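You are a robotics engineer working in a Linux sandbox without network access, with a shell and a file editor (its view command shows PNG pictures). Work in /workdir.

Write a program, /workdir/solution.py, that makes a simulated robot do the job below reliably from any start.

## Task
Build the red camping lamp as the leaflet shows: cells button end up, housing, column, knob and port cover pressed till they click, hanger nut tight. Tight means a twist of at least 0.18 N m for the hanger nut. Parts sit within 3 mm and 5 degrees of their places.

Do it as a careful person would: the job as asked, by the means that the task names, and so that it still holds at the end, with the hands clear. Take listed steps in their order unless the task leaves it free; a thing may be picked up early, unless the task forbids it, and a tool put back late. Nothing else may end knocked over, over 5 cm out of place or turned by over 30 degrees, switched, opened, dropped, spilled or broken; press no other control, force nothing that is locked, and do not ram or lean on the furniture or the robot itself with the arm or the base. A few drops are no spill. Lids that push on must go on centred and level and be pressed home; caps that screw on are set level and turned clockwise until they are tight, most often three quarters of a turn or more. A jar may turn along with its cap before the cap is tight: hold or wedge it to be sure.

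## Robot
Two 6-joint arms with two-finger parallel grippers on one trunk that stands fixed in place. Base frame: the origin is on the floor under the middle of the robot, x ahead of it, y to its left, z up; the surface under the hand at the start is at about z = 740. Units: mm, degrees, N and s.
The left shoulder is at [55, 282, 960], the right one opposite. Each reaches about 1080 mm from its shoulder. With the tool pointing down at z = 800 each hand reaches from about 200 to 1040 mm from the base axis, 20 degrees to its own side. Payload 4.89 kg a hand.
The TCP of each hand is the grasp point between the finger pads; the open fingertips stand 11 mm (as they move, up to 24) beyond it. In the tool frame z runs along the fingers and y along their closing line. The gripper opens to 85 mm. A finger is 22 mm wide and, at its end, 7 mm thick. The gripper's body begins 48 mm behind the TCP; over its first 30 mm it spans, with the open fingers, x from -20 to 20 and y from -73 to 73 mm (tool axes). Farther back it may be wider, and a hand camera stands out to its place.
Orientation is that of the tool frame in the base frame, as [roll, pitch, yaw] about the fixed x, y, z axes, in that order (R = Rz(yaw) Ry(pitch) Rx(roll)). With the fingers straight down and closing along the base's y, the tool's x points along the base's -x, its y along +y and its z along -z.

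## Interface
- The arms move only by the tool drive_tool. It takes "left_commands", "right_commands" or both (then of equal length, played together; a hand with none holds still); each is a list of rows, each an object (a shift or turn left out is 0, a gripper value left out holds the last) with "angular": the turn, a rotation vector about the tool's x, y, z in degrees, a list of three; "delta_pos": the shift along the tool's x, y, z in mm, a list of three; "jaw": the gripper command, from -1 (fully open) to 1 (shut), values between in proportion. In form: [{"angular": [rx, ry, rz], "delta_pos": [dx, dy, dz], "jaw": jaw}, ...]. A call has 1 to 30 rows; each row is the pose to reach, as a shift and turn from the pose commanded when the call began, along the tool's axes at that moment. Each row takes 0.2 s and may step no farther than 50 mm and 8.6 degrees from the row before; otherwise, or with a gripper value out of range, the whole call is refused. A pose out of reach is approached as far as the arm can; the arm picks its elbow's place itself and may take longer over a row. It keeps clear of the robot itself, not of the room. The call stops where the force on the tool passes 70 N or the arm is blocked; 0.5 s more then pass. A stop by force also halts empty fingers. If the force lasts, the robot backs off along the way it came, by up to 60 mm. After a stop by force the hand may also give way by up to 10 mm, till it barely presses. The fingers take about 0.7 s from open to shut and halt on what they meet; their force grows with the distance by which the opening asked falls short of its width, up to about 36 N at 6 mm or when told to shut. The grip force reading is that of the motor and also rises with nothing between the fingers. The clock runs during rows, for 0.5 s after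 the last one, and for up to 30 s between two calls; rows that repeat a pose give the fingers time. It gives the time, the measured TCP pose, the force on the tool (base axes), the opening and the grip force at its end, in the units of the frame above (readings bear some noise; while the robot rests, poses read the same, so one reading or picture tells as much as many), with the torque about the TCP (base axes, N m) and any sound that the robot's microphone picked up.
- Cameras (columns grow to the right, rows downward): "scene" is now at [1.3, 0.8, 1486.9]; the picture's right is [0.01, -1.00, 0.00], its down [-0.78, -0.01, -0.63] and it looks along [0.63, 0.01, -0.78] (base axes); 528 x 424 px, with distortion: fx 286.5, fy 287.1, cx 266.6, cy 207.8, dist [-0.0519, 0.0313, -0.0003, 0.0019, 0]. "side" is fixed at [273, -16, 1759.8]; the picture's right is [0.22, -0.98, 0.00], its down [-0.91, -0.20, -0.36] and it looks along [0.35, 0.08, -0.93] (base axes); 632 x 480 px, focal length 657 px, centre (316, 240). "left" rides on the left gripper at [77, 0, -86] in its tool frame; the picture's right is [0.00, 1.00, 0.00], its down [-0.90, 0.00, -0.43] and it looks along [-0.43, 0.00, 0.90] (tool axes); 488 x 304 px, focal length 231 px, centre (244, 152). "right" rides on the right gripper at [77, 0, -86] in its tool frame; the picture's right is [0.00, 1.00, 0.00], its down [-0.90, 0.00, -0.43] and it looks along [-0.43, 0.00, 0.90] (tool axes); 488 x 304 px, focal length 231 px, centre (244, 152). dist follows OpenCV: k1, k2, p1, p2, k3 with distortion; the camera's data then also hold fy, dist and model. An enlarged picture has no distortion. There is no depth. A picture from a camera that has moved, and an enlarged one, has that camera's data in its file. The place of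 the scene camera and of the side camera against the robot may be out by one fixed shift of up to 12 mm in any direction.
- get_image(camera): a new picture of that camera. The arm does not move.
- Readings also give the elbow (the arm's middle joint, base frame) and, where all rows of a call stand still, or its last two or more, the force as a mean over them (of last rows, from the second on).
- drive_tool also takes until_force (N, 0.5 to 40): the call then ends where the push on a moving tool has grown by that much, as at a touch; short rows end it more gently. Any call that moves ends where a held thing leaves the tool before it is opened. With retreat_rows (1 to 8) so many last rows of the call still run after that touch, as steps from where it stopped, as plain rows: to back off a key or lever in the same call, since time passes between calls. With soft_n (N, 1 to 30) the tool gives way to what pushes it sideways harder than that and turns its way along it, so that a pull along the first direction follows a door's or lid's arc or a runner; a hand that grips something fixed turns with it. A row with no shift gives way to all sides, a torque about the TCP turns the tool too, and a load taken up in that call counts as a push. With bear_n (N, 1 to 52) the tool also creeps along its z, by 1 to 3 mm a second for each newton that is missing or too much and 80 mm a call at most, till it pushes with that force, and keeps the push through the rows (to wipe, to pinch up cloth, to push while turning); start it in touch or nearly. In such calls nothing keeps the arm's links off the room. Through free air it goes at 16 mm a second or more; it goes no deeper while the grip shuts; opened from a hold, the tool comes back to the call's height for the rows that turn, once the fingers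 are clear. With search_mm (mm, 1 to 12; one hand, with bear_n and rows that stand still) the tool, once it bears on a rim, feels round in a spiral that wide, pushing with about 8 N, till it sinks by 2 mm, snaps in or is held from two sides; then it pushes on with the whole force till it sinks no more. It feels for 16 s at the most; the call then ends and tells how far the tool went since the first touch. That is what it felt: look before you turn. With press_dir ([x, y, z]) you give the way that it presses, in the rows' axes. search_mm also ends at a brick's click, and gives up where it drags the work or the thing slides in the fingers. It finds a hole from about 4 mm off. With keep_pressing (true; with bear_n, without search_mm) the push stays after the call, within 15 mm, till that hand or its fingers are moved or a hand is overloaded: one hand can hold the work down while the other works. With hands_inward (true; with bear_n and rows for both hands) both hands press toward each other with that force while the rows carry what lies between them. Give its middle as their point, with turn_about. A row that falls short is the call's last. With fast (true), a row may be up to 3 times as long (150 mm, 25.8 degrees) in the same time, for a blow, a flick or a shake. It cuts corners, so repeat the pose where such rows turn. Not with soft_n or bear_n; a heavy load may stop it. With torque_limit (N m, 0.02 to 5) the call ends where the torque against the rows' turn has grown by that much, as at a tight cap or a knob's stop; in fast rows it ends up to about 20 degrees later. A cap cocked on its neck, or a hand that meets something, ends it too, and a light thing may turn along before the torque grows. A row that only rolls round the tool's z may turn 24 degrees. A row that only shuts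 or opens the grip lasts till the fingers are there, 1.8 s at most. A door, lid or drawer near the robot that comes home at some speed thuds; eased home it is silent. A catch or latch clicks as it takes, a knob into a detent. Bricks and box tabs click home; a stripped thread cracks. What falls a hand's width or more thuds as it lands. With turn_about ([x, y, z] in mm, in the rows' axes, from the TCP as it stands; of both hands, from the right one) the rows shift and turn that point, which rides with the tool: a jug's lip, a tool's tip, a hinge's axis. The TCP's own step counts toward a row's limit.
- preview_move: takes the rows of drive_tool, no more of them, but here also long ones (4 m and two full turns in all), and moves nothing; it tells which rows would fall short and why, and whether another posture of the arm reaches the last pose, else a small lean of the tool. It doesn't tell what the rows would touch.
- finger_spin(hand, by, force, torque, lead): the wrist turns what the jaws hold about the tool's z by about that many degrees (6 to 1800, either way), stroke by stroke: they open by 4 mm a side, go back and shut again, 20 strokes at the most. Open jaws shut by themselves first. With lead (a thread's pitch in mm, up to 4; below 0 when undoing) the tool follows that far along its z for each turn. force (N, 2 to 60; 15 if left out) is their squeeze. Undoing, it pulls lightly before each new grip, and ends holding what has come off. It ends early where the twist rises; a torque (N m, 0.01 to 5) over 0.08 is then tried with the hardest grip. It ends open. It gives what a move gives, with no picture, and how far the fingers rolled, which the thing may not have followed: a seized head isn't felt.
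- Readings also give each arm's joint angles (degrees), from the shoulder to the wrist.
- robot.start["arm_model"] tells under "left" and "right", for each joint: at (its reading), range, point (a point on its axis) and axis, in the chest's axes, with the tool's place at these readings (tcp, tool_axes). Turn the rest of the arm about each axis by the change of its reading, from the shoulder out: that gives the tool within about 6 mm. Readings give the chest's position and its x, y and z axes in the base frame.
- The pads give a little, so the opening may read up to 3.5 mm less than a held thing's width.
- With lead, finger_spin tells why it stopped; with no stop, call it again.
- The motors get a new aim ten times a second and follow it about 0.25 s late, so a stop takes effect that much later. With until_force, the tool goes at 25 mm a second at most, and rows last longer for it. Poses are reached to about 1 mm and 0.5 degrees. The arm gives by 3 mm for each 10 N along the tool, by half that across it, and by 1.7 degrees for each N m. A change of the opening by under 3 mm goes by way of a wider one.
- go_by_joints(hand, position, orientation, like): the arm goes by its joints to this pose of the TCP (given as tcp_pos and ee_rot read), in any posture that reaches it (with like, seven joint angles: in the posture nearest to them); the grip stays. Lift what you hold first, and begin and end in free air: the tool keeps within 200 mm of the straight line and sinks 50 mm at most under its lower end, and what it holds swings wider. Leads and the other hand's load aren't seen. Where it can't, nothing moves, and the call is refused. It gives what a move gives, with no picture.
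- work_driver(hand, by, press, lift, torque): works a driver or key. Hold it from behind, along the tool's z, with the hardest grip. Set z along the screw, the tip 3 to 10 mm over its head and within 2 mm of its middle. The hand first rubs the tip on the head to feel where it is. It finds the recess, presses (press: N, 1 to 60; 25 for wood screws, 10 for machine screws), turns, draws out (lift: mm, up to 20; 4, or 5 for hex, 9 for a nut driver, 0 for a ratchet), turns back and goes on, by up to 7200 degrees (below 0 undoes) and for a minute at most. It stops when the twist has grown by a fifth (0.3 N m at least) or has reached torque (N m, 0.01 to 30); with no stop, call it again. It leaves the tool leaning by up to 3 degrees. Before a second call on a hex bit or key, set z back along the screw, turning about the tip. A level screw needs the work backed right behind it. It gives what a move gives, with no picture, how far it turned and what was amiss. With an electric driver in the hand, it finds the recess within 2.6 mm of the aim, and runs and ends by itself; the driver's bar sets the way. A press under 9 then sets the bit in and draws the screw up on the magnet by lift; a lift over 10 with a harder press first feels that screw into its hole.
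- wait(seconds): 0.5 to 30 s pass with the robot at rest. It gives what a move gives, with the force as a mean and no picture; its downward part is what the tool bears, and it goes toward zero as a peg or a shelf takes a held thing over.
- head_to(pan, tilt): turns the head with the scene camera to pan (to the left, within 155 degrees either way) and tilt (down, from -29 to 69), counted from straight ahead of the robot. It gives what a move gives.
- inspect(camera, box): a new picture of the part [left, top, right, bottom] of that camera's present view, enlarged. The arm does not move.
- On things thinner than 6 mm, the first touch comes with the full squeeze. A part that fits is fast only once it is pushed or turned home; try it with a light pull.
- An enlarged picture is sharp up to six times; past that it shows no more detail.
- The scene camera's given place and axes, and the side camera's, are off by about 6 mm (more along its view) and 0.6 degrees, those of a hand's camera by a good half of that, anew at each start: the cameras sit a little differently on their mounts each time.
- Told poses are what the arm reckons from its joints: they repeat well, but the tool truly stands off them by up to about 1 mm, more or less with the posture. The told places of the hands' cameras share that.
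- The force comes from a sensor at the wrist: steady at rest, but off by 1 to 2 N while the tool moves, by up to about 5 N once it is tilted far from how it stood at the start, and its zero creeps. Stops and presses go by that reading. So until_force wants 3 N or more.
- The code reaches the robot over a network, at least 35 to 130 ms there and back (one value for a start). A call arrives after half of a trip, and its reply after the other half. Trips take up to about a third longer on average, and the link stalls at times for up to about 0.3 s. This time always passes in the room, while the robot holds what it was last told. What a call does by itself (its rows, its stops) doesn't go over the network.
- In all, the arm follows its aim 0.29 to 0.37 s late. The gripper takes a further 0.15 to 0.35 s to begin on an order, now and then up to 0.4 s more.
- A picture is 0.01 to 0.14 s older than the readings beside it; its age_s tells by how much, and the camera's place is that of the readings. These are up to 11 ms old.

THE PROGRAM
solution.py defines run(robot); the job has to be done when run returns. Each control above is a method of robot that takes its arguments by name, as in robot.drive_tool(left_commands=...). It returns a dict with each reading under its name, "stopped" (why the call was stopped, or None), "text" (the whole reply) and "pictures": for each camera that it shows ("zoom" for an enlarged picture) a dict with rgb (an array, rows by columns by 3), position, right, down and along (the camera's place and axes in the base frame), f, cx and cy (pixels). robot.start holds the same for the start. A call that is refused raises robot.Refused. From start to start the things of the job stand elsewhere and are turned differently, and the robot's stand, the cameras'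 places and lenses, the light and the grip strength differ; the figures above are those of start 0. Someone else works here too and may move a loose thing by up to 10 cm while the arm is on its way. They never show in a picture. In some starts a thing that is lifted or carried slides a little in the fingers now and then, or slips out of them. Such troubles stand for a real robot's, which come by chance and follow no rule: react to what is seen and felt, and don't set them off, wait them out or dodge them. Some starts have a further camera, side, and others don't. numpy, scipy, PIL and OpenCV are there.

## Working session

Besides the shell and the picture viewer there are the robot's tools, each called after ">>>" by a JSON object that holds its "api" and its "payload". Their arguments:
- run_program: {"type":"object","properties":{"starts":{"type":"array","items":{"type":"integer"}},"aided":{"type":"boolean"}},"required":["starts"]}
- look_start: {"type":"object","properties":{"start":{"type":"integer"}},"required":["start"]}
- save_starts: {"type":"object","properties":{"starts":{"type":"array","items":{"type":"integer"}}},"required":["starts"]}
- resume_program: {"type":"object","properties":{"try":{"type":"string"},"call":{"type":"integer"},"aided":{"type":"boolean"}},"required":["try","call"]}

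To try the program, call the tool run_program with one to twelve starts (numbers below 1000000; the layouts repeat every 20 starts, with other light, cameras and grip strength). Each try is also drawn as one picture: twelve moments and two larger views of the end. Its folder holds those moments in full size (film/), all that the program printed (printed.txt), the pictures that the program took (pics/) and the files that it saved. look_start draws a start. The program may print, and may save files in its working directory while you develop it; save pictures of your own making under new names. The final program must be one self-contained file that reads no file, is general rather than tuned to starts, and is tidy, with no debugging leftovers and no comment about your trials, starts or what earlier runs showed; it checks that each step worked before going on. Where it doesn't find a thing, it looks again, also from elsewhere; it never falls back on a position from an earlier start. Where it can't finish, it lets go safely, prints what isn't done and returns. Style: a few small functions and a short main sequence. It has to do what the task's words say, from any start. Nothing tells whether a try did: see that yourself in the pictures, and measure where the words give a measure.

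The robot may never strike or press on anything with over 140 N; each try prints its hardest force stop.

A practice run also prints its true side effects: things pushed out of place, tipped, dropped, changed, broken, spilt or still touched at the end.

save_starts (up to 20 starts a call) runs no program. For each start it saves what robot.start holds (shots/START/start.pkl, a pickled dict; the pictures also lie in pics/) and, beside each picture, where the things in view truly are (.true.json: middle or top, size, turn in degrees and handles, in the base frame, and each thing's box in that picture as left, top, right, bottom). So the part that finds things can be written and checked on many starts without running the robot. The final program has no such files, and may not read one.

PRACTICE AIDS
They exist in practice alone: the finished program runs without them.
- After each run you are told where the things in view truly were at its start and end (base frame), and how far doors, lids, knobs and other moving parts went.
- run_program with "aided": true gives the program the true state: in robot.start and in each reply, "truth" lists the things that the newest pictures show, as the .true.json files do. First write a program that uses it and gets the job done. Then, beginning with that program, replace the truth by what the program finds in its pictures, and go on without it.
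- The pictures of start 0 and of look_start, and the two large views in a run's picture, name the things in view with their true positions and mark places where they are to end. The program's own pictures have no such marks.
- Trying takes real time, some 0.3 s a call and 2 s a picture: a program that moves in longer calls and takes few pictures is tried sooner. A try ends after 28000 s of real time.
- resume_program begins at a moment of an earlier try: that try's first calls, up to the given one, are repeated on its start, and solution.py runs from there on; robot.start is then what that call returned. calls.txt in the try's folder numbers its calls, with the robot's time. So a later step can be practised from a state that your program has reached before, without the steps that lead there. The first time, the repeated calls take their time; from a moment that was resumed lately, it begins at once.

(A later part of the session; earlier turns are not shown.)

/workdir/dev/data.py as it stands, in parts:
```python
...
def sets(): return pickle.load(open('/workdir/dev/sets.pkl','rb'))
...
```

```bash
cd /workdir && cat src/c_see.py
```

```text
# ---------------------------------------------------------------- measuring in pictures

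class View:
    """A picture, the pose of its camera, and the shapes (with poses) that stand in its way."""

    def __init__(self, picture, camera, blockers=()):
        self.camera, self.blockers = camera, list(blockers)
        self.rgb = picture["rgb"].astype(np.float32)
        self.smooth = cv2.GaussianBlur(self.rgb, (0, 0), 0.8)
        self.size = np.array(self.rgb.shape[1::-1])
        self.focal, self.centre = picture["f"], np.array([picture["cx"], picture["cy"]]) - 0.5

    def project(self, points, frame=np.eye(4)):
        local = apply(inv(self.camera) @ frame, points)
        return local[..., :2] / local[..., 2:].clip(1) * self.focal + self.centre

    def scale(self, point):
        """Pixels for each mm at this point."""
        return self.focal / apply(inv(self.camera), point)[2]

    def on_level(self, pixel, height):
        """The point at this height that shows in this pixel."""
        eye, ray = self.camera[:3, 3], self.camera[:3, :3] @ np.r_[(pixel - self.centre) / self.focal, 1]
        return eye + ray * (height - eye[2]) / ray[2]

    def silhouette(self, shape, at, margin=0):
        mask = np.zeros(self.size[::-1], np.uint8)
        for solid in shape.solids:
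            outline = cv2.convexHull((self.project(np.vstack(solid), at).clip(-9e3, 9e3) * 8).astype(np.int32))
            cv2.fillConvexPoly(mask, outline, 1, shift=3)
            if margin:
                cv2.polylines(mask, [outline], True, 1, round(2 * margin), shift=3)
        return mask

    def block(self, shape, at):
        self.blockers.append((shape, at))
        self.__dict__.pop("clear", None)

    @cached_property
    def colours(self):
        """For each pixel the index of its colour, or -1 where it shows the table."""
        red, green, blue = np.log(self.smooth + 4).transpose(2, 0, 1)
        tones = np.dstack([blue - red, green - (red + blue) / 2, green])
        table = (np.abs(tones - (0.21, 0.02, 5.0)) < (0.14, 0.05, 0.6)).all(2)
        usual = np.median(tones[table], axis=0) if table.any() else np.array([0.2, 0.02, 5.0])
        table &= (np.abs(tones - usual) < (0.06, 0.04, 0.5)).all(2)
        blurred = cv2.blur(np.dstack([(tones - usual) * table[..., None], table]).astype(np.float32), (41, 41))
        tones -= usual + blurred[..., :3] / (blurred[..., 3:] + 0.02)
        plain = ((tones > (-0.07, -0.06, -0.36)) & (tones < (0.12, 0.06, 0.2))).all(2)
        misfit = [(((tones - tone) * (1, 2.5, 0.6)) ** 2).sum(2) for tone in COLOURS.values()]
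        return np.where(plain, -1, np.argmin(misfit, axis=0))

    @cached_property
    def clear(self):
        """The pixels that look towards the table and past all blockers."""
        table = cv2.erode((self.colours < 0).astype(np.uint8), np.ones((9, 9)))
        mask = np.zeros_like(table)
        if table.any():
            cv2.fillConvexPoly(mask, cv2.convexHull(cv2.findNonZero(table)), 1)
        for shape, at in self.blockers:
            mask &= 1 - self.silhouette(shape, at, 3)
        return mask

    def showing(self, colours):
        wanted = np.array([name in colours for name in COLOURS] + [False], np.uint8)
        return wanted[self.colours] & self.clear

    def edges(self, shape, at):
        """The shape's edge points that show in the picture, their pixels and the normals there."""
        eye = self.camera[:3, 3]
        step = 4 / self.scale(apply(at, shape.corners.mean(0)))
        points, ways = shape.edges(apply(inv(at), eye), step)
        pixels = self.project(points, at)
        seen = ((pixels > 4) & (pixels < self.size - 5)).all(1)
        for blocker, frame in self.blockers:
            seen &= ~blocker.hides(apply(inv(frame) @ at, points), apply(inv(frame), eye), 0.4)
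        normals = (self.project(points + 0.1 * ways, at) - pixels)[:, ::-1] * [1, -1]
        normals /= norm(normals, axis=1, keepdims=True) + 1e-9
        return points[seen], pixels[seen], normals[seen]

    def find_edges(self, pixels, normals, reach):
        """How far along each normal the picture has an edge, and how strong that is."""
        offsets = np.arange(-reach - 2, reach + 2.1, 0.5)
        lines = pixels[:, None] + offsets[:, None] * normals[:, None]
        aside = (normals[:, ::-1] * [1.5, -1.5])[:, None]
        profile = sum(sampled(self.smooth, lines + side * aside) for side in (-1, 0, 1)) / 3
        slope = norm(profile[:, 4:] - profile[:, :-4], axis=2) / 2
        before, here, after, offsets = slope[:, :-2], slope[:, 1:-1], slope[:, 2:], offsets[3:-3]
        merit = ((here >= before) & (here > after)) * np.sqrt(here) * np.exp(-(offsets / reach) ** 2)
        best = np.arange(len(pixels)), merit.argmax(1)
        bend = np.minimum(before - 2 * here + after, -1e-6)
        return (offsets + 0.25 * (before - after) / bend)[best], here[best] * (merit[best] > 0)


def sampled(image, pixels):
    return cv2.remap(image, pixels.astype(np.float32), None, cv2.INTER_LINEAR,
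                     borderMode=cv2.BORDER_REPLICATE)


def varied(at, pivot, change):
    """The pose after a shift and turn along the pivot frame's axes."""
    return pivot @ pose(change[:3], change[3:]) @ inv(pivot) @ at


def coarse_fit(view, shape, at, pivot, changes, blur):
    """Of these changes of the pose, the one that lays the shape's edges best on the picture's."""
    points, _, normals = view.edges(shape, at)
    if len(points) < 10:
        return np.zeros(6)
    points, normals = (part[::len(part) // 200 + 1] for part in (points, normals))
    sigma = max(1.0, blur * view.scale(apply(at, points.mean(0))))
    image = cv2.GaussianBlur(view.rgb, (0, 0), sigma)
    pixels = np.array([view.project(points, varied(at, pivot, change)) for change in changes])
    slope = norm(sampled(image, pixels + sigma * normals) - sampled(image, pixels - sigma * normals), axis=2)
    return np.array(changes[np.minimum(slope, 30).sum(1).argmax()], float)


def fit(view, shape, at, pivot, spread, change=None, reaches=(1.5, 1.0, 0.6, 0.4, 0.3)):
    """Lays the shape's edges on the picture's. The spread tells how far the pose may be off,
    along and about the pivot's axes. Gives the pose and the share of edges that were found."""
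    spread = np.maximum(spread, 1e-3)
    change = np.zeros(6) if change is None else change.copy()
    for reach in reaches:
        now = varied(at, pivot, change)
        points, pixels, normals = view.edges(shape, now)
        if len(points) < 10:
            return at, 0.0
        scale = view.scale(apply(now, points.mean(0)))
        found, strength = view.find_edges(pixels, normals, max(2, round(reach * scale)))
        rates = np.array([((view.project(points, varied(at, pivot, change + 0.01 * axis)) - pixels)
                           * normals).sum(1) / 0.01 for axis in np.eye(6)]).T
        trust = np.clip((strength - 2) / 8, 0, 1) * min(1, 30 / len(points)) / (0.3 + 0.03 * scale) ** 2
        step = np.zeros(6)
        for _ in range(6):
            weights = trust / (1 + ((found - rates @ step) / max(0.6, reach * scale / 3)) ** 2)
            prior = 1 / (spread ** 2 + ((change + step) / 3) ** 2)
            step = np.linalg.solve(rates.T @ (rates * weights[:, None]) + np.diag(prior),
                                   rates.T @ (found * weights) - prior * change)
        change += step
    close = np.abs(found - rates @ step) < max(1.0, 0.25 * scale)
    return varied(at, pivot, change), np.mean(close & (strength > 2.5))


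def grid(**spans):
    """All changes of a pose within these (from, to, step) of x, y, z, rx, ry and rz."""
    axes = [spans.get(name, (0, 0, 1)) for name in ("x", "y", "z", "rx", "ry", "rz")]
    return list(product(*[np.arange(low, high + step / 2, step) for low, high, step in axes]))


# ---------------------------------------------------------------- finding things

def matches(view, thing):
    """For each patch of the thing's colours and each way it may rest: the pose that covers it best."""
    mask = cv2.morphologyEx(view.showing(thing.colours), cv2.MORPH_CLOSE, np.ones((5, 5)))
    for outline in cv2.findContours(mask, cv2.RETR_EXTERNAL, cv2.CHAIN_APPROX_SIMPLE)[0]:
        if cv2.contourArea(outline) < 20:
            continue
        patch = cv2.drawContours(np.zeros_like(mask), [outline], 0, 1, -1) & view.clear
        for turn, step in thing.rests:
            overlap, at = max((covering(view, thing.shape, level((0, 0, TABLE), yaw) @ thing.resting(turn), patch)
                               for yaw in range(0, 360, step)), key=lambda match: match[0])
            if overlap > 0.3:
                yield at


def covering(view, shape, at, patch):
    """Slides the shape over the table till it covers the patch. Gives their overlap and the pose."""
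    def middle(mask):
        moments = cv2.moments(mask, True)
        return view.on_level(np.array([moments["m10"], moments["m01"]]) / max(1, moments["m00"]), height)

    height = TABLE + min(30, np.ptp(apply(at, shape.corners)[:, 2]) / 2)
    aim = middle(patch)
    at = pose((*aim[:2], 0)) @ at
    for _ in range(4):
        mask = view.silhouette(shape, at) & view.clear
        overlap = cv2.countNonZero(mask & patch) / max(1, cv2.countNonZero(mask | patch))
        shift = aim - middle(mask)
        if overlap < 0.1 or norm(shift) < 1.5:
            break
        at = pose(shift) @ at
    return overlap, at


def likeness(views, masks, shape, at):
    """How well the masks fill the shape's silhouettes and stay out of a band round them, up to 1."""
    sums = np.array([0, 40, 0, 40])
    for view, mask in zip(views, masks):
        inside = view.silhouette(shape, at) & view.clear
        if cv2.countNonZero(inside):
            band = view.silhouette(shape, at, 6 * view.scale(at[:3, 3])) & view.clear & ~inside
            sums += [cv2.countNonZero(part) for part in (inside & mask, inside, band & mask, band)]
    return sums[0] / sums[1] - sums[2] / sums[3]


def find(views, thing):
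    masks = [view.showing(thing.colours) for view in views]
    rated = [(likeness(views, masks, thing.shape, at), at) for view in views for at in matches(view, thing)]
    return max(rated, key=lambda match: match[0], default=(0, None))
```

```bash
cd /workdir && cat src/d_hand.py src/x_dev.py mk.sh
```

```text
# ---------------------------------------------------------------- the hands

DOWN = pose(turn=(0, 180, 0))
CAMERA = pose((77, 0, -86), (0, -25.57, 0)) @ pose(turn=(0, 0, 90))


def tip(opening):
    """How far the fingertips stand beyond the TCP."""
    return np.sqrt(57.5 ** 2 - (opening / 2 - 5.65) ** 2) - 33.65


def pads(opening):
    outline = np.vstack([oblong(22, 37.4, 0, rounding=5)[:10], oblong(22, 37.4, 0)[2:]])
    faces = [(-opening / 2 - 6.7, -opening / 2 - 0.1), (opening / 2 + 0.1, opening / 2 + 6.7)]
    return Shape([[upright(outline + [0, tip(opening) - 18.7, face]) for face in pair] for pair in faces])


@lru_cache(None)
def fingers(opening):
    """The pads with what carries them."""
    backs = [block(15, 8, -50, tip(opening) - 5, y=side * (opening / 2 + 10)) for side in (-1, 1)]
    links = [block(36, 36, -60, tip(opening) - 38, y=side * (opening / 2 + 18)) for side in (-1, 1)]
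    return Shape(pads(opening).solids + backs + links)


@lru_cache(None)
def gripper(opening):
    """The whole hand, with its camera and the wrist."""
    return Shape(fingers(opening).solids + [block(40, 146, -78, -48), block(152, 76, -150, -70, x=19),
                                            cylinder(48, -300, -150, corners=12)])


def top_down(place, yaw=0.0):
    return level(place, yaw) @ DOWN


def axes_of(picture):
    frame = pose(picture["position"])
    frame[:3, :3] = Rotation.from_matrix(np.c_[picture["right"], picture["down"], picture["along"]]).as_matrix()
    return frame


def between(start, end, step):
    """Poses from after the start to the end, at most so many mm and 8 degrees apart."""
    change = inv(start) @ end
    shift, turn = change[:3, 3], turn_of(change)
    count = int(max(norm(shift) / step, norm(turn) / 8)) + 1
    return [start @ pose(shift * k / count, turn * k / count) for k in range(1, count + 1)]


def jaw_for(opening):
    return float(np.clip(1 - (opening + 0.3) / 42.6, -1, 1)) if opening else 1.0


class Hand:
    def __init__(self, robot, name):
        self.robot, self.name = robot, name
        self.side = 1 if name == "left" else -1
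        self.shoulder = np.add(robot.start["chest position"], robot.start["arm_model"][name]["point"][0])
        self.home = top_down((400, 450 * self.side, 1000))
        self.mount = CAMERA
        self.part = self.hold = None
        self.read(robot.start, DOWN)

    def read(self, reply, aim):
        """Takes in the readings. Their angles are coarse, so the aim's turn counts where they agree."""
        self.reply = reply
        self.tool = pose(reply[self.name + "_tcp_pos"])
        self.tool[:3, :3] = Rotation.from_euler("xyz", reply[self.name + "_ee_rot"], degrees=True).as_matrix()
        if norm(turn_of(inv(aim) @ self.tool)) < 0.8:
            self.tool[:3, :3] = aim[:3, :3]
        self.opening = reply[self.name + "_opening"]
        self.force = np.array(reply[self.name + "_wrist_force"])
        return reply

    def posture(self, tool):
        """For a pose of the tool: the arm's stretch, the sine of the wrist's bend and the last joint's angle."""
        wrist = apply(tool, (0, 0, -242)) - self.shoulder
        heading = np.arctan2(wrist[1], wrist[0]) + self.side * np.arcsin(min(1, 133 / norm(wrist[:2])))
        across = np.array([-np.sin(heading), np.cos(heading), 0])
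        link = np.cross(tool[:3, 2], across)
        stretch = norm(wrist + self.side * 133 * across - 100 * link / norm(link))
        return stretch, norm(link), np.degrees(np.arctan2(link @ tool[:3, 1], -link @ tool[:3, 0]))

    def reaches(self, tool):
        stretch, bend, roll = self.posture(tool)
        return 220 < stretch < 805 and bend > 0.4 and abs(roll) < 170

    def swing(self, start, end):
        """Poses from the start to the end, along which the last joint turns evenly."""
        first, last = self.posture(start)[2], self.posture(end)[2]
        count = int(max(norm(end[:3, 3] - start[:3, 3]) / 44, abs(last - first) / 6.5,
                        norm(end[:3, 2] - start[:3, 2]) * 13)) + 1
        path = [start]
        for share in np.arange(1, count + 1) / count:
            mixed = start + share * (end - start)
            lean = Rotation.align_vectors([mixed[:3, 2]], [path[-1][:3, 2]])[0]
            tool = pose(mixed[:3, 3])
            tool[:3, :3] = lean.as_matrix() @ path[-1][:3, :3]
            path.append(tool @ level((0, 0, 0), first + share * (last - first) - self.posture(tool)[2]))
        return path[1:]

    def drive(self, rows, aim=None, **options):
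        reply = self.robot.drive_tool(**{self.name + "_commands": rows}, **options)
        return self.read(reply, self.tool if aim is None else aim)

    def move(self, *goals, step=45, opening=None, rest=0, **options):
        """Goes through these poses in straight lines. Tells why it was stopped, if it was."""
        path = [self.tool]
        for goal in goals:
            path += between(path[-1], goal, step)
        path = path[1:] + [path[-1]] * rest
        jaw = {} if opening is None else {"jaw": jaw_for(opening)}
        origin = self.tool
        for first in range(0, len(path), 20):
            changes = [inv(origin) @ goal for goal in path[first:first + 20]]
            rows = [{"delta_pos": list(c[:3, 3]), "angular": list(turn_of(c)), **jaw} for c in changes]
            origin = origin @ changes[-1]
            if self.drive(rows, origin, **options)["stopped"]:
                return self.reply["stopped"]
        return None

    def advance(self, by, step=10, **options):
        """Goes along the tool's z."""
        return self.move(self.tool @ pose((0, 0, by)), step=step, **options)

    def set_opening(self, opening):
        self.drive([{"jaw": jaw_for(opening)}])

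    def look(self, points, margin=8.0, blockers=None):
        """A picture from the hand's camera, enlarged to these points and a margin round them."""
        local = apply(inv(self.tool @ self.mount), points)
        pixels = local[:, :2] / local[:, 2:].clip(20) * 231 + [244, 152]
        border = 231 * margin / local[:, 2].clip(20).min()
        low, high = (pixels.min(0) - border).clip(0, [448, 264]), (pixels.max(0) + border).clip(40, [488, 304])
        picture = self.robot.inspect(camera=self.name, box=[int(v) for v in (*low, *high)])["pictures"]["zoom"]
        self.tool[:3, :3] = axes_of(picture)[:3, :3] @ CAMERA[:3, :3].T
        blockers = [(fingers(round(self.opening, 1)), self.tool)] if blockers is None else blockers
        return View(picture, self.tool @ self.mount, blockers)

    def calibrate(self):
        """Finds how the camera truly sits on the hand, from the open fingers in its picture."""
        shape = pads(self.opening)
        view = self.look(apply(self.tool, shape.corners), 7, [])
        span = (-7, 7, 1)
        change = coarse_fit(view, shape, self.tool, view.camera, grid(x=span, y=span, z=(-6, 6, 2)), 0.5)
        seen, share = fit(view, shape, self.tool, view.camera, (4, 4, 4, 0.3, 0.3, 0.3), change)
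        if share < 0.5:
            raise Failed(f"the {self.name} camera doesn't see its fingers")
        self.mount = inv(seen) @ view.camera


# ---- development helpers
import json as _json, pickle as _pickle
_n=[0]
def draw(view, tag, *items):
    im=np.ascontiguousarray(((view.rgb/255)**.8*255).astype(np.uint8))
    for shape,at in items:
        for u in view.edges(shape,at)[1]:
            x,y=np.round(u).astype(int); im[y,x]=(0,255,0)
    _n[0]+=1
    cv2.imwrite(f'v{_n[0]:03d}_{tag}.png',im[...,::-1])
def fmt(T): return f'{T[:3,3].round(2)} {turn_of(T).round(1)}'
def heard(r):
    skip=('t:','left_','right_','chest','head pan','left joints','right joints')
    return ' | '.join(l for l in r['text'].split('\n') if not l.startswith(skip))
#!/bin/bash
# mk.sh experiment.py key=value ...
f=$1; shift
cat src/[a-d]_*.py src/x_dev.py $f > solution.py
for kv in "$@"; do sed -i "s/__${kv%%=*}__/${kv#*=}/g" solution.py; done
python3 -c "import solution"
```

```bash
cd /workdir && cat dev/e2.py dev/e3.py
```

```text
T0=[{'name': 'lamp base', 'centre': [639.0, 0.0, 758.0], 'yaw': -152.0, 'foot_top_z': [740.0, 776.0]}, {'name': 'green cell', 'centre': [813.0, 394.0, 773.0], 'yaw': -39.0, 'foot_top_z': [740.0, 806.0]}, {'name': 'green cell', 'centre': [711.0, 277.0, 773.0], 'yaw': 140.0, 'foot_top_z': [740.0, 806.0]}, {'name': 'circuit board', 'centre': [701.0, 178.0, 744.0], 'yaw': -91.0, 'foot_top_z': [736.0, 752.0]}, {'name': 'cooling ring', 'centre': [517.0, 62.0, 746.0], 'yaw': 0.0, 'foot_top_z': [740.0, 752.0]}, {'name': 'reflector cone', 'centre': [797.0, -286.0, 749.0], 'yaw': -136.0, 'foot_top_z': [740.0, 759.0]}, {'name': 'white diffuser', 'centre': [661.0, -252.0, 777.0], 'yaw': -47.0, 'foot_top_z': [740.0, 814.0]}, {'name': 'red hood', 'centre': [704.0, -381.0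, 746.0], 'yaw': 93.0, 'foot_top_z': [740.0, 752.0]}, {'name': 'red housing', 'centre': [585.0, 418.0, 772.0], 'yaw': -70.0, 'foot_top_z': [740.0, 805.0]}, {'name': 'yellow knob', 'centre': [661.0, 279.0, 748.0], 'yaw': 146.0, 'foot_top_z': [740.0, 756.0]}, {'name': 'port cover', 'centre': [696.0, 125.0, 748.0], 'yaw': 131.0, 'foot_top_z': [740.0, 757.0]}, {'name': 'light column', 'centre': [574.0, -135.0, 799.0], 'yaw': -80.0, 'foot_top_z': [747.0, 852.0]}, {'name': 'hanger nut', 'centre': [855.0, -185.0, 759.0], 'yaw': 112.0, 'foot_top_z': [740.0, 777.0]}, {'name': 'cell stand', 'centre': [605.0, 245.0, 751.0], 'yaw': -90.0, 'foot_top_z': [740.0, 762.0]}, {'name': 'column stand', 'centre': [574.0, -135.0, 748.0], 'yaw': -80.0, 'foot_top_z': [740.0, 756.0]}, {'name': 'leaflet', 'centre': [896.0, 69.0, 873.0], 'yaw': -94.0, 'foot_top_z': [740.0, 1005.0]}]
STEPS=__STEPS__
LEAFLET=Shape([(oblong(420,193,0),oblong(420,4,265))])
CSTAND=Shape([block(200,50,0,22)]); LSTAND=Shape([block(50,50,0,16)])
@dataclass(eq=False)
class Part:
    name:str; shape:Shape; seat:np.ndarray; width:float; grip:float; entry:float; press:tuple=(); round:bool=True; at:object=None; roll:float=0
def run(robot):
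    L,R=Hand(robot,'left'),Hand(robot,'right')
    for h in(L,R):
        h.move(*h.swing(h.tool,top_down([*h.tool[:2,3],max(1000,h.tool[2,3])])),opening=85); h.move(*h.swing(h.tool,h.home),rest=2); h.calibrate(); print(fmt(inv(CAMERA)@h.mount))
    truth=T0
    def true(name,k=0):
        ts=[t for t in truth if t['name']==name]
        t=ts[k]
        return level(t['centre'][:2]+[t['foot_top_z'][0]],t['yaw'])
    H=26; FL=86.2
    P=[Part('green cell',CELL,pose((AXIS-12.5,7,6)),18.3,48,19,(8,)),Part('green cell',CELL,pose((AXIS+12.5,7,6)),18.3,48,19,(8,)),
       Part('circuit board',BOARD,pose((AXIS,-14.4,10)),30,40,15,(6,12),False,roll=90),
       Part('port cover',COVER,pose((40,20,19)),12,10,6,(12,),False),Part('yellow knob',KNOB,pose((40,-20,26)),20.7,7,10,(12,)),
       Part('red housing',HOUSING,pose((AXIS,0,H)),57.5,42,48,(6,12,20)),Part('light column',COLUMN,pose((AXIS,0,77.3)),17.6,58,9,(6,12,20)),
       Part('cooling ring',RING,pose((AXIS,0,FL)),36,5,96),Part('reflector cone',CONE,pose((AXIS,0,FL+12)),40.7,2,84),
       Part('white diffuser',DIFFUSER,pose((AXIS,0,FL)),51.9,52,96,(6,)),Part('red hood',HOOD,pose((AXIS,0,161)),58,1.5,21,(6,)),
       Part('hanger nut',NUT,pose((AXIS,0,173)),27.2,3,9.5,(5,))]
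    for i,p in enumerate(P):
        if i>=STEPS[0]: p.at=true(p.name,1 if i==1 else 0)
    if STEPS[0]<=2:
        t=[t for t in truth if t['name']=='circuit board'][0]; print(t)
        P[2].at=level(t['centre'][:2]+[743.8],t['yaw']+180)@pose(turn=(-84,0,0))@pose((0,0,-28))
    S=dict(lamp=BASE,at=true('lamp base'))
    for p in P[:STEPS[0]]: S['lamp']=S['lamp'].joined(p.shape,p.seat)
    fixed=[(LEAFLET,true('leaflet')@level((0,0,0),0)),(CSTAND,true('cell stand')),(LSTAND,true('column stand'))]
    def others(*skip): return fixed+[(S['lamp'],S['at'])]+[(p.shape,p.at) for p in P if p.at is not None and p not in skip]
    def travel(h,goal,opening=None):
        shape=gripper(85 if h.part is None else round(h.opening))
        if h.part: shape=shape.joined(h.part.shape,h.hold)
        low=shape.corners[:,2].max()
        for height,via in product((130,190,250,300),(False,True)):
            z=TABLE+height+low
            ends=[raised(t,max(0,z-t[2,3])) for t in (h.tool,goal)]
            stops=[ends[0]]+[top_down((480,200*h.side,z))]*via+[ends[1]]
            path=[q for a,b in zip(stops,stops[1:]) for q in h.swing(a,b)]
            if all(h.reaches(q) for q in path) and all(gap(shape,q,others(h.part))>12 for q in path):
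                st=h.move(ends[0],*path,goal,opening=opening,rest=1)
                if st: raise Failed(st)
                return
        raise Failed('no way')
    def best(h,goals,opening,obst):
        ok=[g for g in goals if h.reaches(g) and h.reaches(raised(g,100))]
        sc=[min(12,gap(gripper(round(opening)),g,obst))-abs(h.posture(g)[2])/60 for g in ok]
        print('  gap',np.round(max(sc),1),'of',len(ok))
        return ok[int(np.argmax(sc))]
    def rep(h,w): print('  ',w,'foot',(inv(S['at'])@h.tool@h.hold)[:3,3].round(2),'F',h.force,h.reply[h.name+'_moment'],h.opening,'t',h.reply['t'],heard(h.reply))
    def pick(h,p,grasps):
        g=best(h,[p.at@q for q in grasps],p.width+12,others(p)); rel=inv(p.at)@g
        top=apply(p.at,p.shape.corners)[:,2].max()
        hover=raised(g,max(top+40,830)+tip(p.width)-g[2,3])
        travel(h,hover,p.width+12)
        v=h.look(apply(p.at,p.shape.corners)); piv=pose(apply(p.at,p.shape.corners.mean(0)))
        c=coarse_fit(v,p.shape,p.at,piv,grid(x=(-4,4,.7),y=(-4,4,.7)),.4)
        p.at,share=fit(v,p.shape,p.at,piv,(3,3,.15,0,0,3),c); draw(v,p.name.split()[-1],(p.shape,p.at))
        print(p.name,'seen',fmt(p.at),round(share,2))
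        if share<.6: raise Failed('not seen')
        g=p.at@rel
        h.move(raised(g,top+6+tip(p.width)-g[2,3]),rest=1); st=h.move(g,step=5,until_force=5); h.set_opening(0)
        h.part,h.hold=p,inv(h.tool)@p.at; print('  grip',st,h.opening,fmt(h.hold),h.force)
        if not -3.5<h.opening-p.width<1.5: raise Failed('grip')
        p.at=None; h.advance(-25)
    def tops(p): return [top_down((0,0,p.grip+tip(p.width)),p.roll+a) for a in (range(0,360,15 if p.name!='hanger nut' else 30) if p.round else (0,180))]
    def see_held(h,spread=(.4,.3,.5,.3,.5,.5)):
        p=h.part
        v=h.look(apply(h.tool@h.hold,p.shape.corners),5); piv=h.tool@pose((0,0,tip(h.opening)-5))
        a,share=fit(v,p.shape,h.tool@h.hold,piv,spread); draw(v,p.name.split()[-1]+'_held',(p.shape,a)); print('  held',fmt(inv(h.tool)@a@inv(h.hold)),'foot',(inv(h.tool)@a)[:3,3].round(2),round(share,2))
        h.hold=inv(h.tool)@a
    def board(A,B,p):
        rel=pose((0,0,26))@pose(turn=(84,0,0))
        c=p.at@rel
        pick(A,p,[rel@top_down((0,0,741.2+tip(30)-c[2,3]),a) for a in (90,270)])
        print('  A camera toward', (inv(A.hold)[:3,0]).round(2))
        gB=top_down((0,-3,p.grip+tip(p.width)),90)
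        if gB[1,0]>0: gB=gB@level((0,0,0),180)
        zA=inv(A.hold)[:3,2]; zB=gB[:3,2]
        s=np.sqrt(.5); want=[(0,-s*A.side,-s),(0,s*A.side,-s)]
        M=pose((560,0,1000)); M[:3,:3]=Rotation.align_vectors(want,[zA,zB])[0].as_matrix(); M=M@pose((0,0,-35))
        print('  posture',A.posture(M@inv(A.hold)),B.posture(M@gB))
        travel(A,M@inv(A.hold)); see_held(A,(1,.3,1,1,2,1))
        at=A.tool@A.hold
        travel(B,at@gB@pose((0,0,-45)),p.width+14)
        v=B.look(apply(at,p.shape.corners)); v.blockers.append((fingers(round(A.opening)),A.tool))
        a,share=fit(v,p.shape,at,at@pose((0,0,35)),(1.5,1.5,1.5,.5,.5,.5)); draw(v,'hand',(p.shape,a),(pads(A.opening),A.tool)); print('  offer',fmt(inv(at)@a),share)
        B.move(a@gB@pose((0,0,-20)),rest=1); st=B.move(a@gB,step=5,until_force=5); B.set_opening(0); print('  take',st,B.opening,B.force,B.reply[A.name+'_wrist_force'])
        B.part,B.hold=p,inv(B.tool)@a; A.part=None
        A.set_opening(p.width+14); A.advance(-70,step=20); travel(A,A.home)
        see_held(B,(1,.3,1,.5,1.5,1.5))
    def mount(h,p):
        seats=[p.seat@level((0,0,0),a) for a in (range(0,360,10) if p.round else (0,180) if p.shape is COVER else (0,))]
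        g=best(h,[S['at']@s@inv(h.hold) for s in seats],p.width+6,others(p) if p.shape not in(RING,CONE) else fixed); seat=inv(S['at'])@g@h.hold
        if p.shape is NUT:
            g=min([q for q in (S['at']@s@inv(h.hold) for s in seats) if h.reaches(q)],key=lambda q:h.posture(q)[2]); seat=inv(S['at'])@g@h.hold
        def goal(up): return raised(S['at']@seat@inv(h.hold),up)
        travel(h,goal(p.entry+25))
        see_held(h)
        v=h.look(apply(S['at'],S['lamp'].corners),5); v.blockers.append((p.shape,h.tool@h.hold)); piv=pose(S['at'][:3,3])
        c=coarse_fit(v,S['lamp'],S['at'],piv,grid(x=(-4,4,.7),y=(-4,4,.7),rz=(-2,2,1)),.4)
        S['at'],share=fit(v,S['lamp'],S['at'],piv,(3,3,1,0,0,3),c); draw(v,p.name.split()[-1]+'_lamp',(S['lamp'],S['at'])); print('  lamp',fmt(S['at']),round(share,2))
        if share<.5: raise Failed('lamp')
        for up in(10,6,3):
            g=goal(p.entry+up)
            if up<10 and norm((h.tool-g)[:2,3])<.45: g[:2,3]=h.tool[:2,3]
            h.move(g,step=20,rest=1); print('  err',(h.tool-goal(p.entry+up))[:3,3].round(2),turn_of(inv(h.tool)@goal(0)).round(2))
        depth=p.entry+3+10
        if p.shape in(RING,CONE): depth=3+(p.grip+tip(p.width)+48)-2
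        h.move(raised(h.tool,-depth),step=4,until_force=4); rep(h,'down')
        for f in p.press: h.drive([{}]*6,bear_n=f); rep(h,f'press {f}')
        if p.shape is NUT:
            robot.get_image(camera=h.name); return
        h.set_opening(h.opening+7); rep(h,'open')
        h.part=None
        h.advance(-(p.shape.corners[:,2].max()-p.grip+25 if p.shape not in(RING,CONE) else 90),step=15)
        S['lamp']=S['lamp'].joined(p.shape,seat)
        v=h.look(apply(S['at'],S['lamp'].corners),5); draw(v,p.name.split()[-1]+'_done',(S['lamp'],S['at']))
    for i in range(*STEPS):
        p=P[i]; print('STEP',i,p.name)
        h,o=(L,R) if p.at[1,3]>0 else (R,L)
        travel(o,o.home) if norm(o.tool[:3,3]-o.home[:3,3])>20 else None
        if p.shape is BOARD: board(h,o,p); h=o
        elif p.shape is NUT:
            pick(h,p,[level((0,0,7),a)@pose(turn=(0,l,0))@top_down((0,0,tip(27)-3)) for a in range(0,360,30) for l in (-20,20)])
            g=best(h,[level((560,-330,TABLE),a)@inv(h.hold) for a in range(0,360,30)],40,others(p))
            travel(h,raised(g,20)); see_held(h); h.move(raised(g,-3),step=4,until_force=4); p.at=h.tool@h.hold; print('  set down',fmt(p.at)); h.set_opening(40); h.part=None; h.move(raised(h.tool,50))
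            p.at=level([*p.at[:2,3],TABLE],np.degrees(np.arctan2(p.at[1,0],p.at[0,0])))
            pick(h,p,tops(p))
        else: pick(h,p,tops(p))
        mount(h,p)
    if not h.part: travel(h,h.home); robot.get_image(camera='scene')
def run(robot):
    r=robot.wait(seconds=.5); robot.start.update(r)
    robot.start.setdefault('arm_model',{'right':{'point':[[60,-420,0]]}})
    h=Hand(robot,'right')
    def rep(w): print(w,h.tool[:3,3].round(1),'roll',round(h.posture(h.tool)[2]),'F',h.force,h.reply[h.name+'_moment'],h.opening,'t',h.reply['t'],heard(h.reply)[:70])
    def tr():
        r=robot.get_image(camera='right'); print([(t['name'],t['centre'],t['yaw']) for t in r['truth'] if t['name'] in('hanger nut','lamp base','red hood')])
    def back():
        for k in range(2): h.drive([{'angular':[0,0,-a]} for a in np.linspace(0,150,8)[1:]])
        h.set_opening(0); rep('shut')
    back()
    for k in range(2):
        h.drive([{'angular':[0,0,a]} for a in np.linspace(0,150,8)[1:]],bear_n=15,torque_limit=.1); rep('turn')
    tr()
    h.set_opening(36); back()
    for k in range(28):
        h.drive([{'angular':[0,0,a]} for a in (5,10)]+[{'angular':[0,0,10]}],bear_n=15 if abs(h.reply['right_moment'][2])<.25 else 40); rep('step')
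        if 'crack' in h.reply['text']: break
        if k%6==5: tr()
    tr()
```

```bash
cd /workdir && cat dev/data.py dev/c2.py dev/p5.py dev/fake.py dev/t_fake.py; cat dev/c1.py | head -20; nproc; free -g; ls runs
```

```text
"""Offline pictures with their truth."""
import sys,pickle,json,glob,os
sys.path[:0]=['/workdir']
import numpy as np,cv2
def build(S):
    sets={}
    for s in range(30,40):
        d=pickle.load(open(f'/workdir/runs/016_start{s}/data.pkl','rb')); sets[s]=d
    for s in range(20,30):
        r=f'/workdir/runs/006_start{s}/'
        def load(n):
            c=json.load(open(r+n+'.json')); t=json.load(open(r+n+'.tool.json'))
            c['rgb']=cv2.imread(r+n+'.png')[...,::-1].copy()
            T=S.pose(t['p']); T[:3,:3]=S.axes_of(c)[:3,:3]@S.CAMERA[:3,:3].T
            return c,T,t['open']
        mount={}
        for h in('left','right'):
            c,T,o=load('fing_'+h); v=S.View(c,T@S.CAMERA); sh=S.pads(o); sp=(-7,7,1)
            ch=S.coarse_fit(v,sh,T,v.camera,S.grid(x=sp,y=sp,z=(-6,6,2)),.5)
            seen,share=S.fit(v,sh,T,v.camera,(4,4,4,.3,.3,.3),ch); mount[h]=S.inv(seen)@v.camera
        views=[]
        for f in sorted(glob.glob(r+'sv_*.png')+glob.glob(r+'cl_*.png')):
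            n=os.path.basename(f)[:-4]; c,T,o=load(n)
            h=c.get('camera') or c.get('hand')
            if h not in mount: h='left' if ('left' in n or (n.startswith('cl') and T[1,3]>0)) else 'right'
            views.append(dict(tag=n if n.startswith('cl') else 'sv',hand=h,rgb=c['rgb'],f=c['f'],cx=c['cx'],cy=c['cy'],camera=T@mount[h],tool=T,opening=o))
        th=json.load(open(r+'things.json')); th=th if isinstance(th,list) else list(th.values())
        if not any(t['name']=='leaflet' for t in th):
            for f in glob.glob(f'/workdir/shots/{s-20}/pics/*.true.json'):
                l=[t for t in json.load(open(f))['things'] if t['name']=='leaflet']
                if l: th+=l; break
        sets[s]=dict(views=views,truth=th)
    pickle.dump(sets,open('/workdir/dev/sets.pkl','wb'))
def sets(): return pickle.load(open('/workdir/dev/sets.pkl','rb'))
if __name__=='__main__':
    import solution as S; build(S)
import sys,time; sys.path[:0]=['/workdir/dev','/workdir']
import data,numpy as np,cv2
from solution import *
import solution as S
from c1 import tpose
from PIL import Image
sets=data.sets()
def things():
    return [Thing('leaflet',LEAFLET,('pale',),(ANY_YAW,)),Thing('lamp base',BASE,('dark',),(ANY_YAW,)),Thing('cell stand',CELL_STAND,('brown',),(ANY_YAW,)),
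    Thing('red housing',HOUSING,('red',),(STANDS,LIES)),Thing('red hood',HOOD,('red',),(STANDS,OVERTURNED)),Thing('white diffuser',DIFFUSER,('pale',),(STANDS,LIES)),
    Thing('light column',COLUMN,('pale',),(STANDS,LIES)),Thing('column stand',COLUMN_STAND,('brown',),(ANY_YAW,)),
    Thing('green cell',CELL,('green',),(STANDS,LIES)),Thing('green cell',CELL,('green',),(STANDS,LIES)),Thing('circuit board',BOARD,('blue',),(((-84,0,0),10),)),
    Thing('yellow knob',KNOB,('yellow',),(STANDS,LIES)),Thing('hanger nut',NUT,('dark',),(((0,0,0),30),LIES)),Thing('cooling ring',RING,('dark',),(STANDS,)),
    Thing('reflector cone',CONE,('pale','dark'),(STANDS,OVERTURNED)),Thing('port cover',COVER,('pale','dark'),(((0,0,0),30),((180,0,0),30),((90,0,0),30)))]
for s in map(int,sys.argv[1:]):
    d=sets[s]; t0=time.time()
    views=[View(p,p['camera'],[(fingers(85),p['tool'])]) for p in d['views'] if p['tag']=='sv']
    pal=np.array([(0,0,0),(255,255,255),(0,200,0),(0,0,255),(255,0,0),(255,255,0),(160,90,20),(120,140,160)],np.uint8)
    ims=[(pal[v.colours]*(v.clear[...,None]*.5+.5)).astype(np.uint8) for v in views][:8]
    Image.fromarray(np.vstack([np.hstack(ims[i:i+4]) for i in range(0,8,4)])).save(f'pics/c{s}.png')
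    line=[]
    for th in things():
        sc,at=find(views,th)
        if at is None: line.append(th.name+' NONE'); continue
        mid=apply(at,th.shape.corners).mean(0)
        t=min((t for t in d['truth'] if t['name']==th.name),key=lambda t:norm(apply(tpose(t),th.shape.corners).mean(0)-mid))
        e=norm((apply(tpose(t),th.shape.corners).mean(0)-mid)[:2]); tilt=at[2,2]-tpose(t)[2,2]
        line.append(f"{th.name.split()[-1][:5]} {sc:.2f}/{e:.0f}"+('!' if abs(tilt)>.3 else ''))
        for v in views: v.block(th.shape,at)
    print(s,f'{time.time()-t0:.0f}s',' '.join(line))
def run(robot):
    L,R=Hand(robot,'left'),Hand(robot,'right')
    out=[]; truth={}
    def note(r):
        for t in r.get('truth',[]): truth[(t['name'],tuple(t['centre']))]=t
    note(robot.start)
    ins=robot.inspect
    class P:
        def __getattr__(s,k): return getattr(robot,k)
        def inspect(s,**k):
            r=robot.inspect(**k); note(r); return r
    L.robot=R.robot=P()
    def keep(h,v,tag): out.append(dict(tag=tag,hand=h.name,rgb=v.rgb.astype(np.uint8),f=v.focal,cx=v.centre[0]+.5,cy=v.centre[1]+.5,camera=v.camera,tool=h.tool.copy(),opening=h.opening))
    home=lambda h:top_down((400,450*h.side,1040))
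    for h in(L,R):
        h.move(raised(h.tool,max(0,1040-h.tool[2,3])),*h.swing(raised(h.tool,max(0,1040-h.tool[2,3])),home(h)),rest=1); h.calibrate()
    for h in(L,R):
        for x,y in((490,400),(760,400),(760,130),(490,130)):
            h.move(top_down((x,y*h.side,1040)),rest=1)
            pic=h.robot.inspect(camera=h.name,box=[50,0,438,242])['pictures']['zoom']
            h.tool[:3,:3]=axes_of(pic)[:3,:3]@CAMERA[:3,:3].T
            keep(h,View(pic,h.tool@h.mount),'sv')
        h.move(home(h))
    _pickle.dump(dict(views=out,truth=list(truth.values())),open('data.pkl','wb'))
"""A kinematic stand-in for the robot, to catch plain errors before a run."""
import pickle, json, numpy as np
from scipy.spatial.transform import Rotation
class Fake:
    class Refused(Exception): pass
    def __init__(s,k=0):
        s.start=pickle.load(open(f'/workdir/shots/{k}/start.pkl','rb'))
        s.start['truth']=json.load(open(f'/workdir/shots/{k}/pics/000_scene.true.json'))['things']
        s.r=dict(s.start); s.n=0
    def T(s,h):
        T=np.eye(4); T[:3,3]=s.r[h+'_tcp_pos']; T[:3,:3]=Rotation.from_euler('xyz',s.r[h+'_ee_rot'],degrees=True).as_matrix(); return T
    def drive_tool(s,left_commands=None,right_commands=None,**o):
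        s.r=dict(s.r); s.n+=1
        for h,rows in(('left',left_commands),('right',right_commands)):
            if not rows: continue
            assert len(rows)<=30
            T=s.T(h); last=np.eye(4)
            for row in rows:
                C=np.eye(4); C[:3,3]=row.get('delta_pos',(0,0,0)); C[:3,:3]=Rotation.from_rotvec(row.get('angular',(0,0,0)),degrees=True).as_matrix()
                d=np.linalg.inv(last)@C; last=C
                assert np.linalg.norm(d[:3,3])<=50 and np.degrees(Rotation.from_matrix(d[:3,:3]).magnitude())<=8.6
                if 'jaw' in row: s.r[h+'_opening']=max(0,42.1-42.7*row['jaw']) if row['jaw']<1 else s.r[h+'_opening']-12
            T=T@C; s.r[h+'_tcp_pos']=list(T[:3,3]); s.r[h+'_ee_rot']=list(Rotation.from_matrix(T[:3,:3]).as_euler('xyz',degrees=True))
        s.r['t']+=.2*len(rows or left_commands)+.5; s.r['text']=''
        return s.r
    def get_image(s,camera): return s.r
    def inspect(s,camera,box):
        import solution
        C=s.T(camera)@solution.CAMERA
        return dict(pictures=dict(zoom=dict(rgb=np.zeros((304,488,3),np.uint8),position=C[:3,3],right=C[:3,0],down=C[:3,1],along=C[:3,2],f=231,cx=244,cy=152)))
import sys; sys.path[:0]=['/workdir','/workdir/dev']
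import solution as S, fake, numpy as np
S.fit=lambda v,s,at,*a,**k:(at,1.); S.coarse_fit=lambda *a:np.zeros(6); S.draw=lambda *a:None
r=fake.Fake(); S.run(r); print(r.n,r.r['t'])
import sys; sys.path[:0]=['/workdir/dev','/workdir']
import data,numpy as np,cv2, solution as S
from PIL import Image
sets=data.sets()
SH={'lamp base':S.BASE,'green cell':S.CELL,'cooling ring':S.RING,'reflector cone':S.CONE,'white diffuser':S.DIFFUSER,'red hood':S.HOOD,'red housing':S.HOUSING,'yellow knob':S.KNOB,'port cover':S.COVER,'light column':S.COLUMN,'hanger nut':S.NUT,'circuit board':S.BOARD,
 'cell stand':S.Shape([S.block(200,50,0,22)]),'column stand':S.Shape([S.block(50,50,0,16)]),'leaflet':S.Shape([(S.oblong(420,193,0),S.oblong(420,4,265))])}
def tpose(t):
    if t['name']=='circuit board': return S.level(t['centre'][:2]+[743.8],t['yaw']+180)@S.pose(turn=(-84,0,0))@S.pose((0,0,-28))
    if t['tilt']>45: return S.level(t['centre'],t['yaw'])@S.pose(turn=(t['tilt'],0,0))@S.pose((0,0,-8.5))
    return S.level(t['centre'][:2]+[t['foot_top_z'][0]],t['yaw'])
def sil(v,shape,at):
    m=np.zeros(v.rgb.shape[:2],np.uint8)
    for so in shape.solids: cv2.fillConvexPoly(m,cv2.convexHull((v.project(np.vstack(so),at)*16).round().astype(np.int32)),1,shift=4)
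    return m
def feats(rgb):
    L=np.log(cv2.GaussianBlur(rgb,(0,0),1)+4)
    F=np.dstack([L[...,2]-L[...,0],L[...,1]-(L[...,0]+L[...,2])/2,L[...,1]])
    return F
if __name__=='__main__':
  st={}
2
               total        used        free      shared  buff/cache   available
Mem:               3           0           3           0           0           3
Swap:              0           0           0
002_start0
003_start0
004_start0
005_start0
006_start20
006_start21
006_start22
006_start23
006_start24
006_start25
006_start26
006_start27
006_start28
006_start29
007_start0
008_start0
009_start0
010_start0
011_start0
012_start0
013_start0
014_start0
015_start0
016_start30
016_start31
016_start32
016_start33
016_start34
016_start35
016_start36
016_start37
016_start38
016_start39
```

View /workdir/start0/pics/000_scene.png

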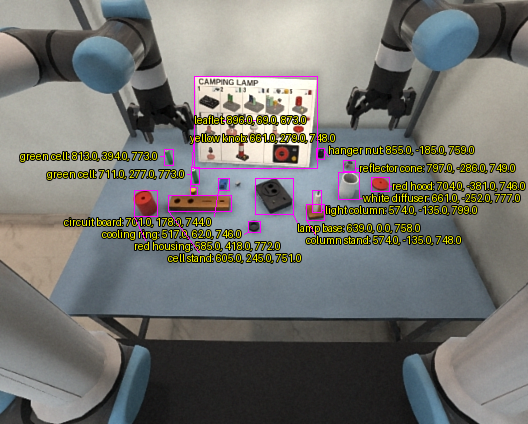

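```bash
cd /workdir && cat > /tmp/l.py <<'E'
import sys; sys.path[:0]=['/workdir/dev','/workdir']
import data,numpy as np
S=data.sets()
for s,d in S.items() if 0 else sorted(S.items()):
    print(s, len([v for v in d['views'] if v['tag']=='sv']), ' '.join(f"{t['name'].split()[-1][:4]}({t['centre'][0]:.0f},{t['centre'][1]:.0f}{',z%d'%t['foot_top_z'][0] if abs(t['foot_top_z'][0]-740)>1 and 'board' not in t['name'] else ''}{',t%d'%t['tilt'] if t['tilt']>3 and 'board' not in t['name'] else ''})" for t in sorted(d['truth'],key=lambda t:t['name'])))
print(S[30]['truth'][0])
E
python3 /tmp/l.py
```

```text
20 12 stan(605,245) boar(701,178) stan(574,-135) ring(517,62) cell(813,394) cell(711,277) nut(855,-185) base(639,0) leaf(896,69) colu(574,-135,z747) cove(696,125) hood(704,-381) hous(585,418) cone(797,-286) diff(661,-252) knob(661,279)
21 12 stan(655,195) boar(802,13) stan(552,-159) ring(911,-302) cell(544,342) cell(711,116) nut(722,-194) base(683,-24) leaf(961,-28) colu(552,-159,z747) cove(794,180) hood(574,-70) hous(759,390) cone(633,-188) diff(677,-446) knob(794,97)
22 12 stan(605,145) boar(654,346) stan(620,-226) ring(677,-399) cell(477,344) cell(468,88) nut(718,-327) base(637,-56) leaf(901,-59) colu(620,-226,z747) cove(644,-168) hood(523,-151) hous(876,236) cone(731,-478) diff(702,-240) knob(511,10)
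23 12 stan(655,145) boar(770,-24) stan(594,-134) ring(770,-256) cell(706,-44) cell(698,5) nut(575,-298) base(530,-25) leaf(951,-60) colu(594,-134,z747) cove(776,-168) hood(693,-406) hous(538,298) cone(691,-504) diff(667,-248) knob(792,54)
24 12 stan(605,195) boar(482,269) stan(474,-80) ring(591,-497) cell(665,170) cell(766,76) nut(465,-404) base(651,-8) leaf(908,1) colu(474,-80,z747) cove(505,27) hood(688,-285) hous(678,266) cone(698,-386) diff(564,-224) knob(572,-62)
25 12 stan(605,245) boar(762,-5) stan(597,7) ring(678,-57) cell(579,359) cell(673,148) nut(579,-405) base(562,-237) leaf(909,-28) colu(597,7,z747) cove(674,-135) hood(566,-123) hous(480,386) cone(473,46) diff(645,-455) knob(677,41)
26 12 stan(655,195) boar(780,118) stan(664,-170) ring(617,-287) cell(734,245) cell(685,62) nut(758,-415) base(660,-35) leaf(934,-35) colu(664,-170,z747) cove(731,15) hood(783,-196) hous(851,351) cone(881,-328) diff(768,-59) knob(577,59)
27 12 stan(605,145) boar(733,-42) stan(635,-232) ring(681,-529) cell(640,354) cell(640,-129) nut(665,-304) base(582,-44) leaf(891,-47) colu(635,-232,z747) cove(678,-70) hood(796,-347) hous(769,250) cone(439,-368) diff(455,-466) knob(555,-187)
28 12 stan(605,245) boar(911,269) stan(605,-120) ring(668,-7) cell(554,269) cell(633,76) nut(628,-335) base(538,4) leaf(878,4) leaf(897,13) colu(605,-120,z747) cove(561,100) hood(639,-210) hous(630,471) cone(691,-311) diff(713,-103) knob(684,82)
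29 12 stan(605,245) boar(793,346) stan(607,-118) ring(544,-329) cell(656,270) cell(682,159) nut(844,-288) base(575,32) leaf(890,65) colu(607,-118,z747) cove(751,-20) hood(712,-268) hous(448,185) cone(411,-108) diff(627,-449) knob(682,80)
30 8 stan(605,245) boar(724,5) stan(517,-139) ring(566,-381) cell(674,389) cell(734,127) nut(804,-329) base(624,-7) leaf(885,71) colu(517,-139,z747) cove(534,166) hood(705,-196) hous(529,284) cone(720,-102) diff(688,-446) knob(530,84)
31 8 stan(655,245) boar(749,229) stan(655,-143) ring(555,-78) cell(646,400) cell(721,128) nut(707,-364) base(683,12) leaf(943,-60) colu(655,-143,z747) cove(791,344) hood(556,-364) hous(717,466) cone(662,-262) diff(750,-204) knob(745,-123)
32 8 stan(605,145) boar(696,141) stan(594,-256) ring(454,-235) cell(692,79) cell(531,34) nut(710,-494) base(546,-99) leaf(847,-70) colu(594,-256,z747) cove(660,28) hood(678,-354) hous(752,252) cone(689,-158) diff(580,-441) knob(654,-92)
33 8 stan(565,193) boar(606,306) stan(610,-100) ring(702,-226) cell(618,393) cell(612,35) nut(411,-333) base(509,17) leaf(880,8) colu(610,-100,z747) cove(620,162,t90) hood(497,-102) hous(666,507) cone(536,-184) diff(691,-157) knob(676,185)
34 8 stan(630,239) boar(856,137) stan(726,-86) ring(865,-82) cell(641,291) cell(734,250) nut(607,-105) base(716,41) leaf(1010,30) colu(726,-86,z747) cove(659,-118,t180) hood(723,-202) hous(758,415) cone(545,-189) diff(837,-349) knob(611,7)
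35 8 stan(605,245) boar(478,2) stan(646,-162) ring(763,-28) cell(864,327) cell(662,196) nut(593,-95) base(631,52) leaf(920,2) colu(646,-162,z747) cove(756,-82) hood(729,-417) hous(578,431) cone(504,-233) diff(584,-338) knob(686,309)
36 8 stan(805,245) boar(858,174) stan(854,-41) ring(926,-42) cell(867,260) cell(855,83) nut(756,-313) base(737,26) leaf(1078,-63) colu(854,-41,z747) cove(893,30) hood(888,-375) hous(889,469) cone(881,-174) diff(686,-441) knob(635,-41)
37 8 stan(655,245) boar(508,108) stan(581,-147) ring(749,-431) cell(543,370) cell(573,111) nut(644,-255) base(525,-21) leaf(940,61) colu(581,-147,z747) cove(710,59) hood(702,-26) hous(744,270) cone(518,-292) diff(572,-386) knob(681,99)
38 8 stan(705,245) boar(782,232) stan(591,-27) ring(766,-282) cell(551,315) cell(853,100) nut(528,-144) base(805,-127) leaf(984,73) colu(591,-27,z747) cove(830,212) hood(794,41) hous(538,386) cone(617,-194) diff(700,3) knob(775,407)
39 8 stan(655,245) boar(520,199) stan(618,-142) ring(619,-214) cell(788,502) cell(725,104) nut(602,-59) base(536,69) leaf(958,21) colu(618,-142,z747) cove(739,-86) hood(665,17) hous(742,304) cone(722,-221) diff(716,-407) knob(807,62)
{'name': 'lamp base', 'centre': [624.0, -7.0, 758.0], 'size': [120.0, 86.0, 36.0], 'yaw': -86.0, 'tilt': 0, 'foot_top_z': [740.0, 776.0]}
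```

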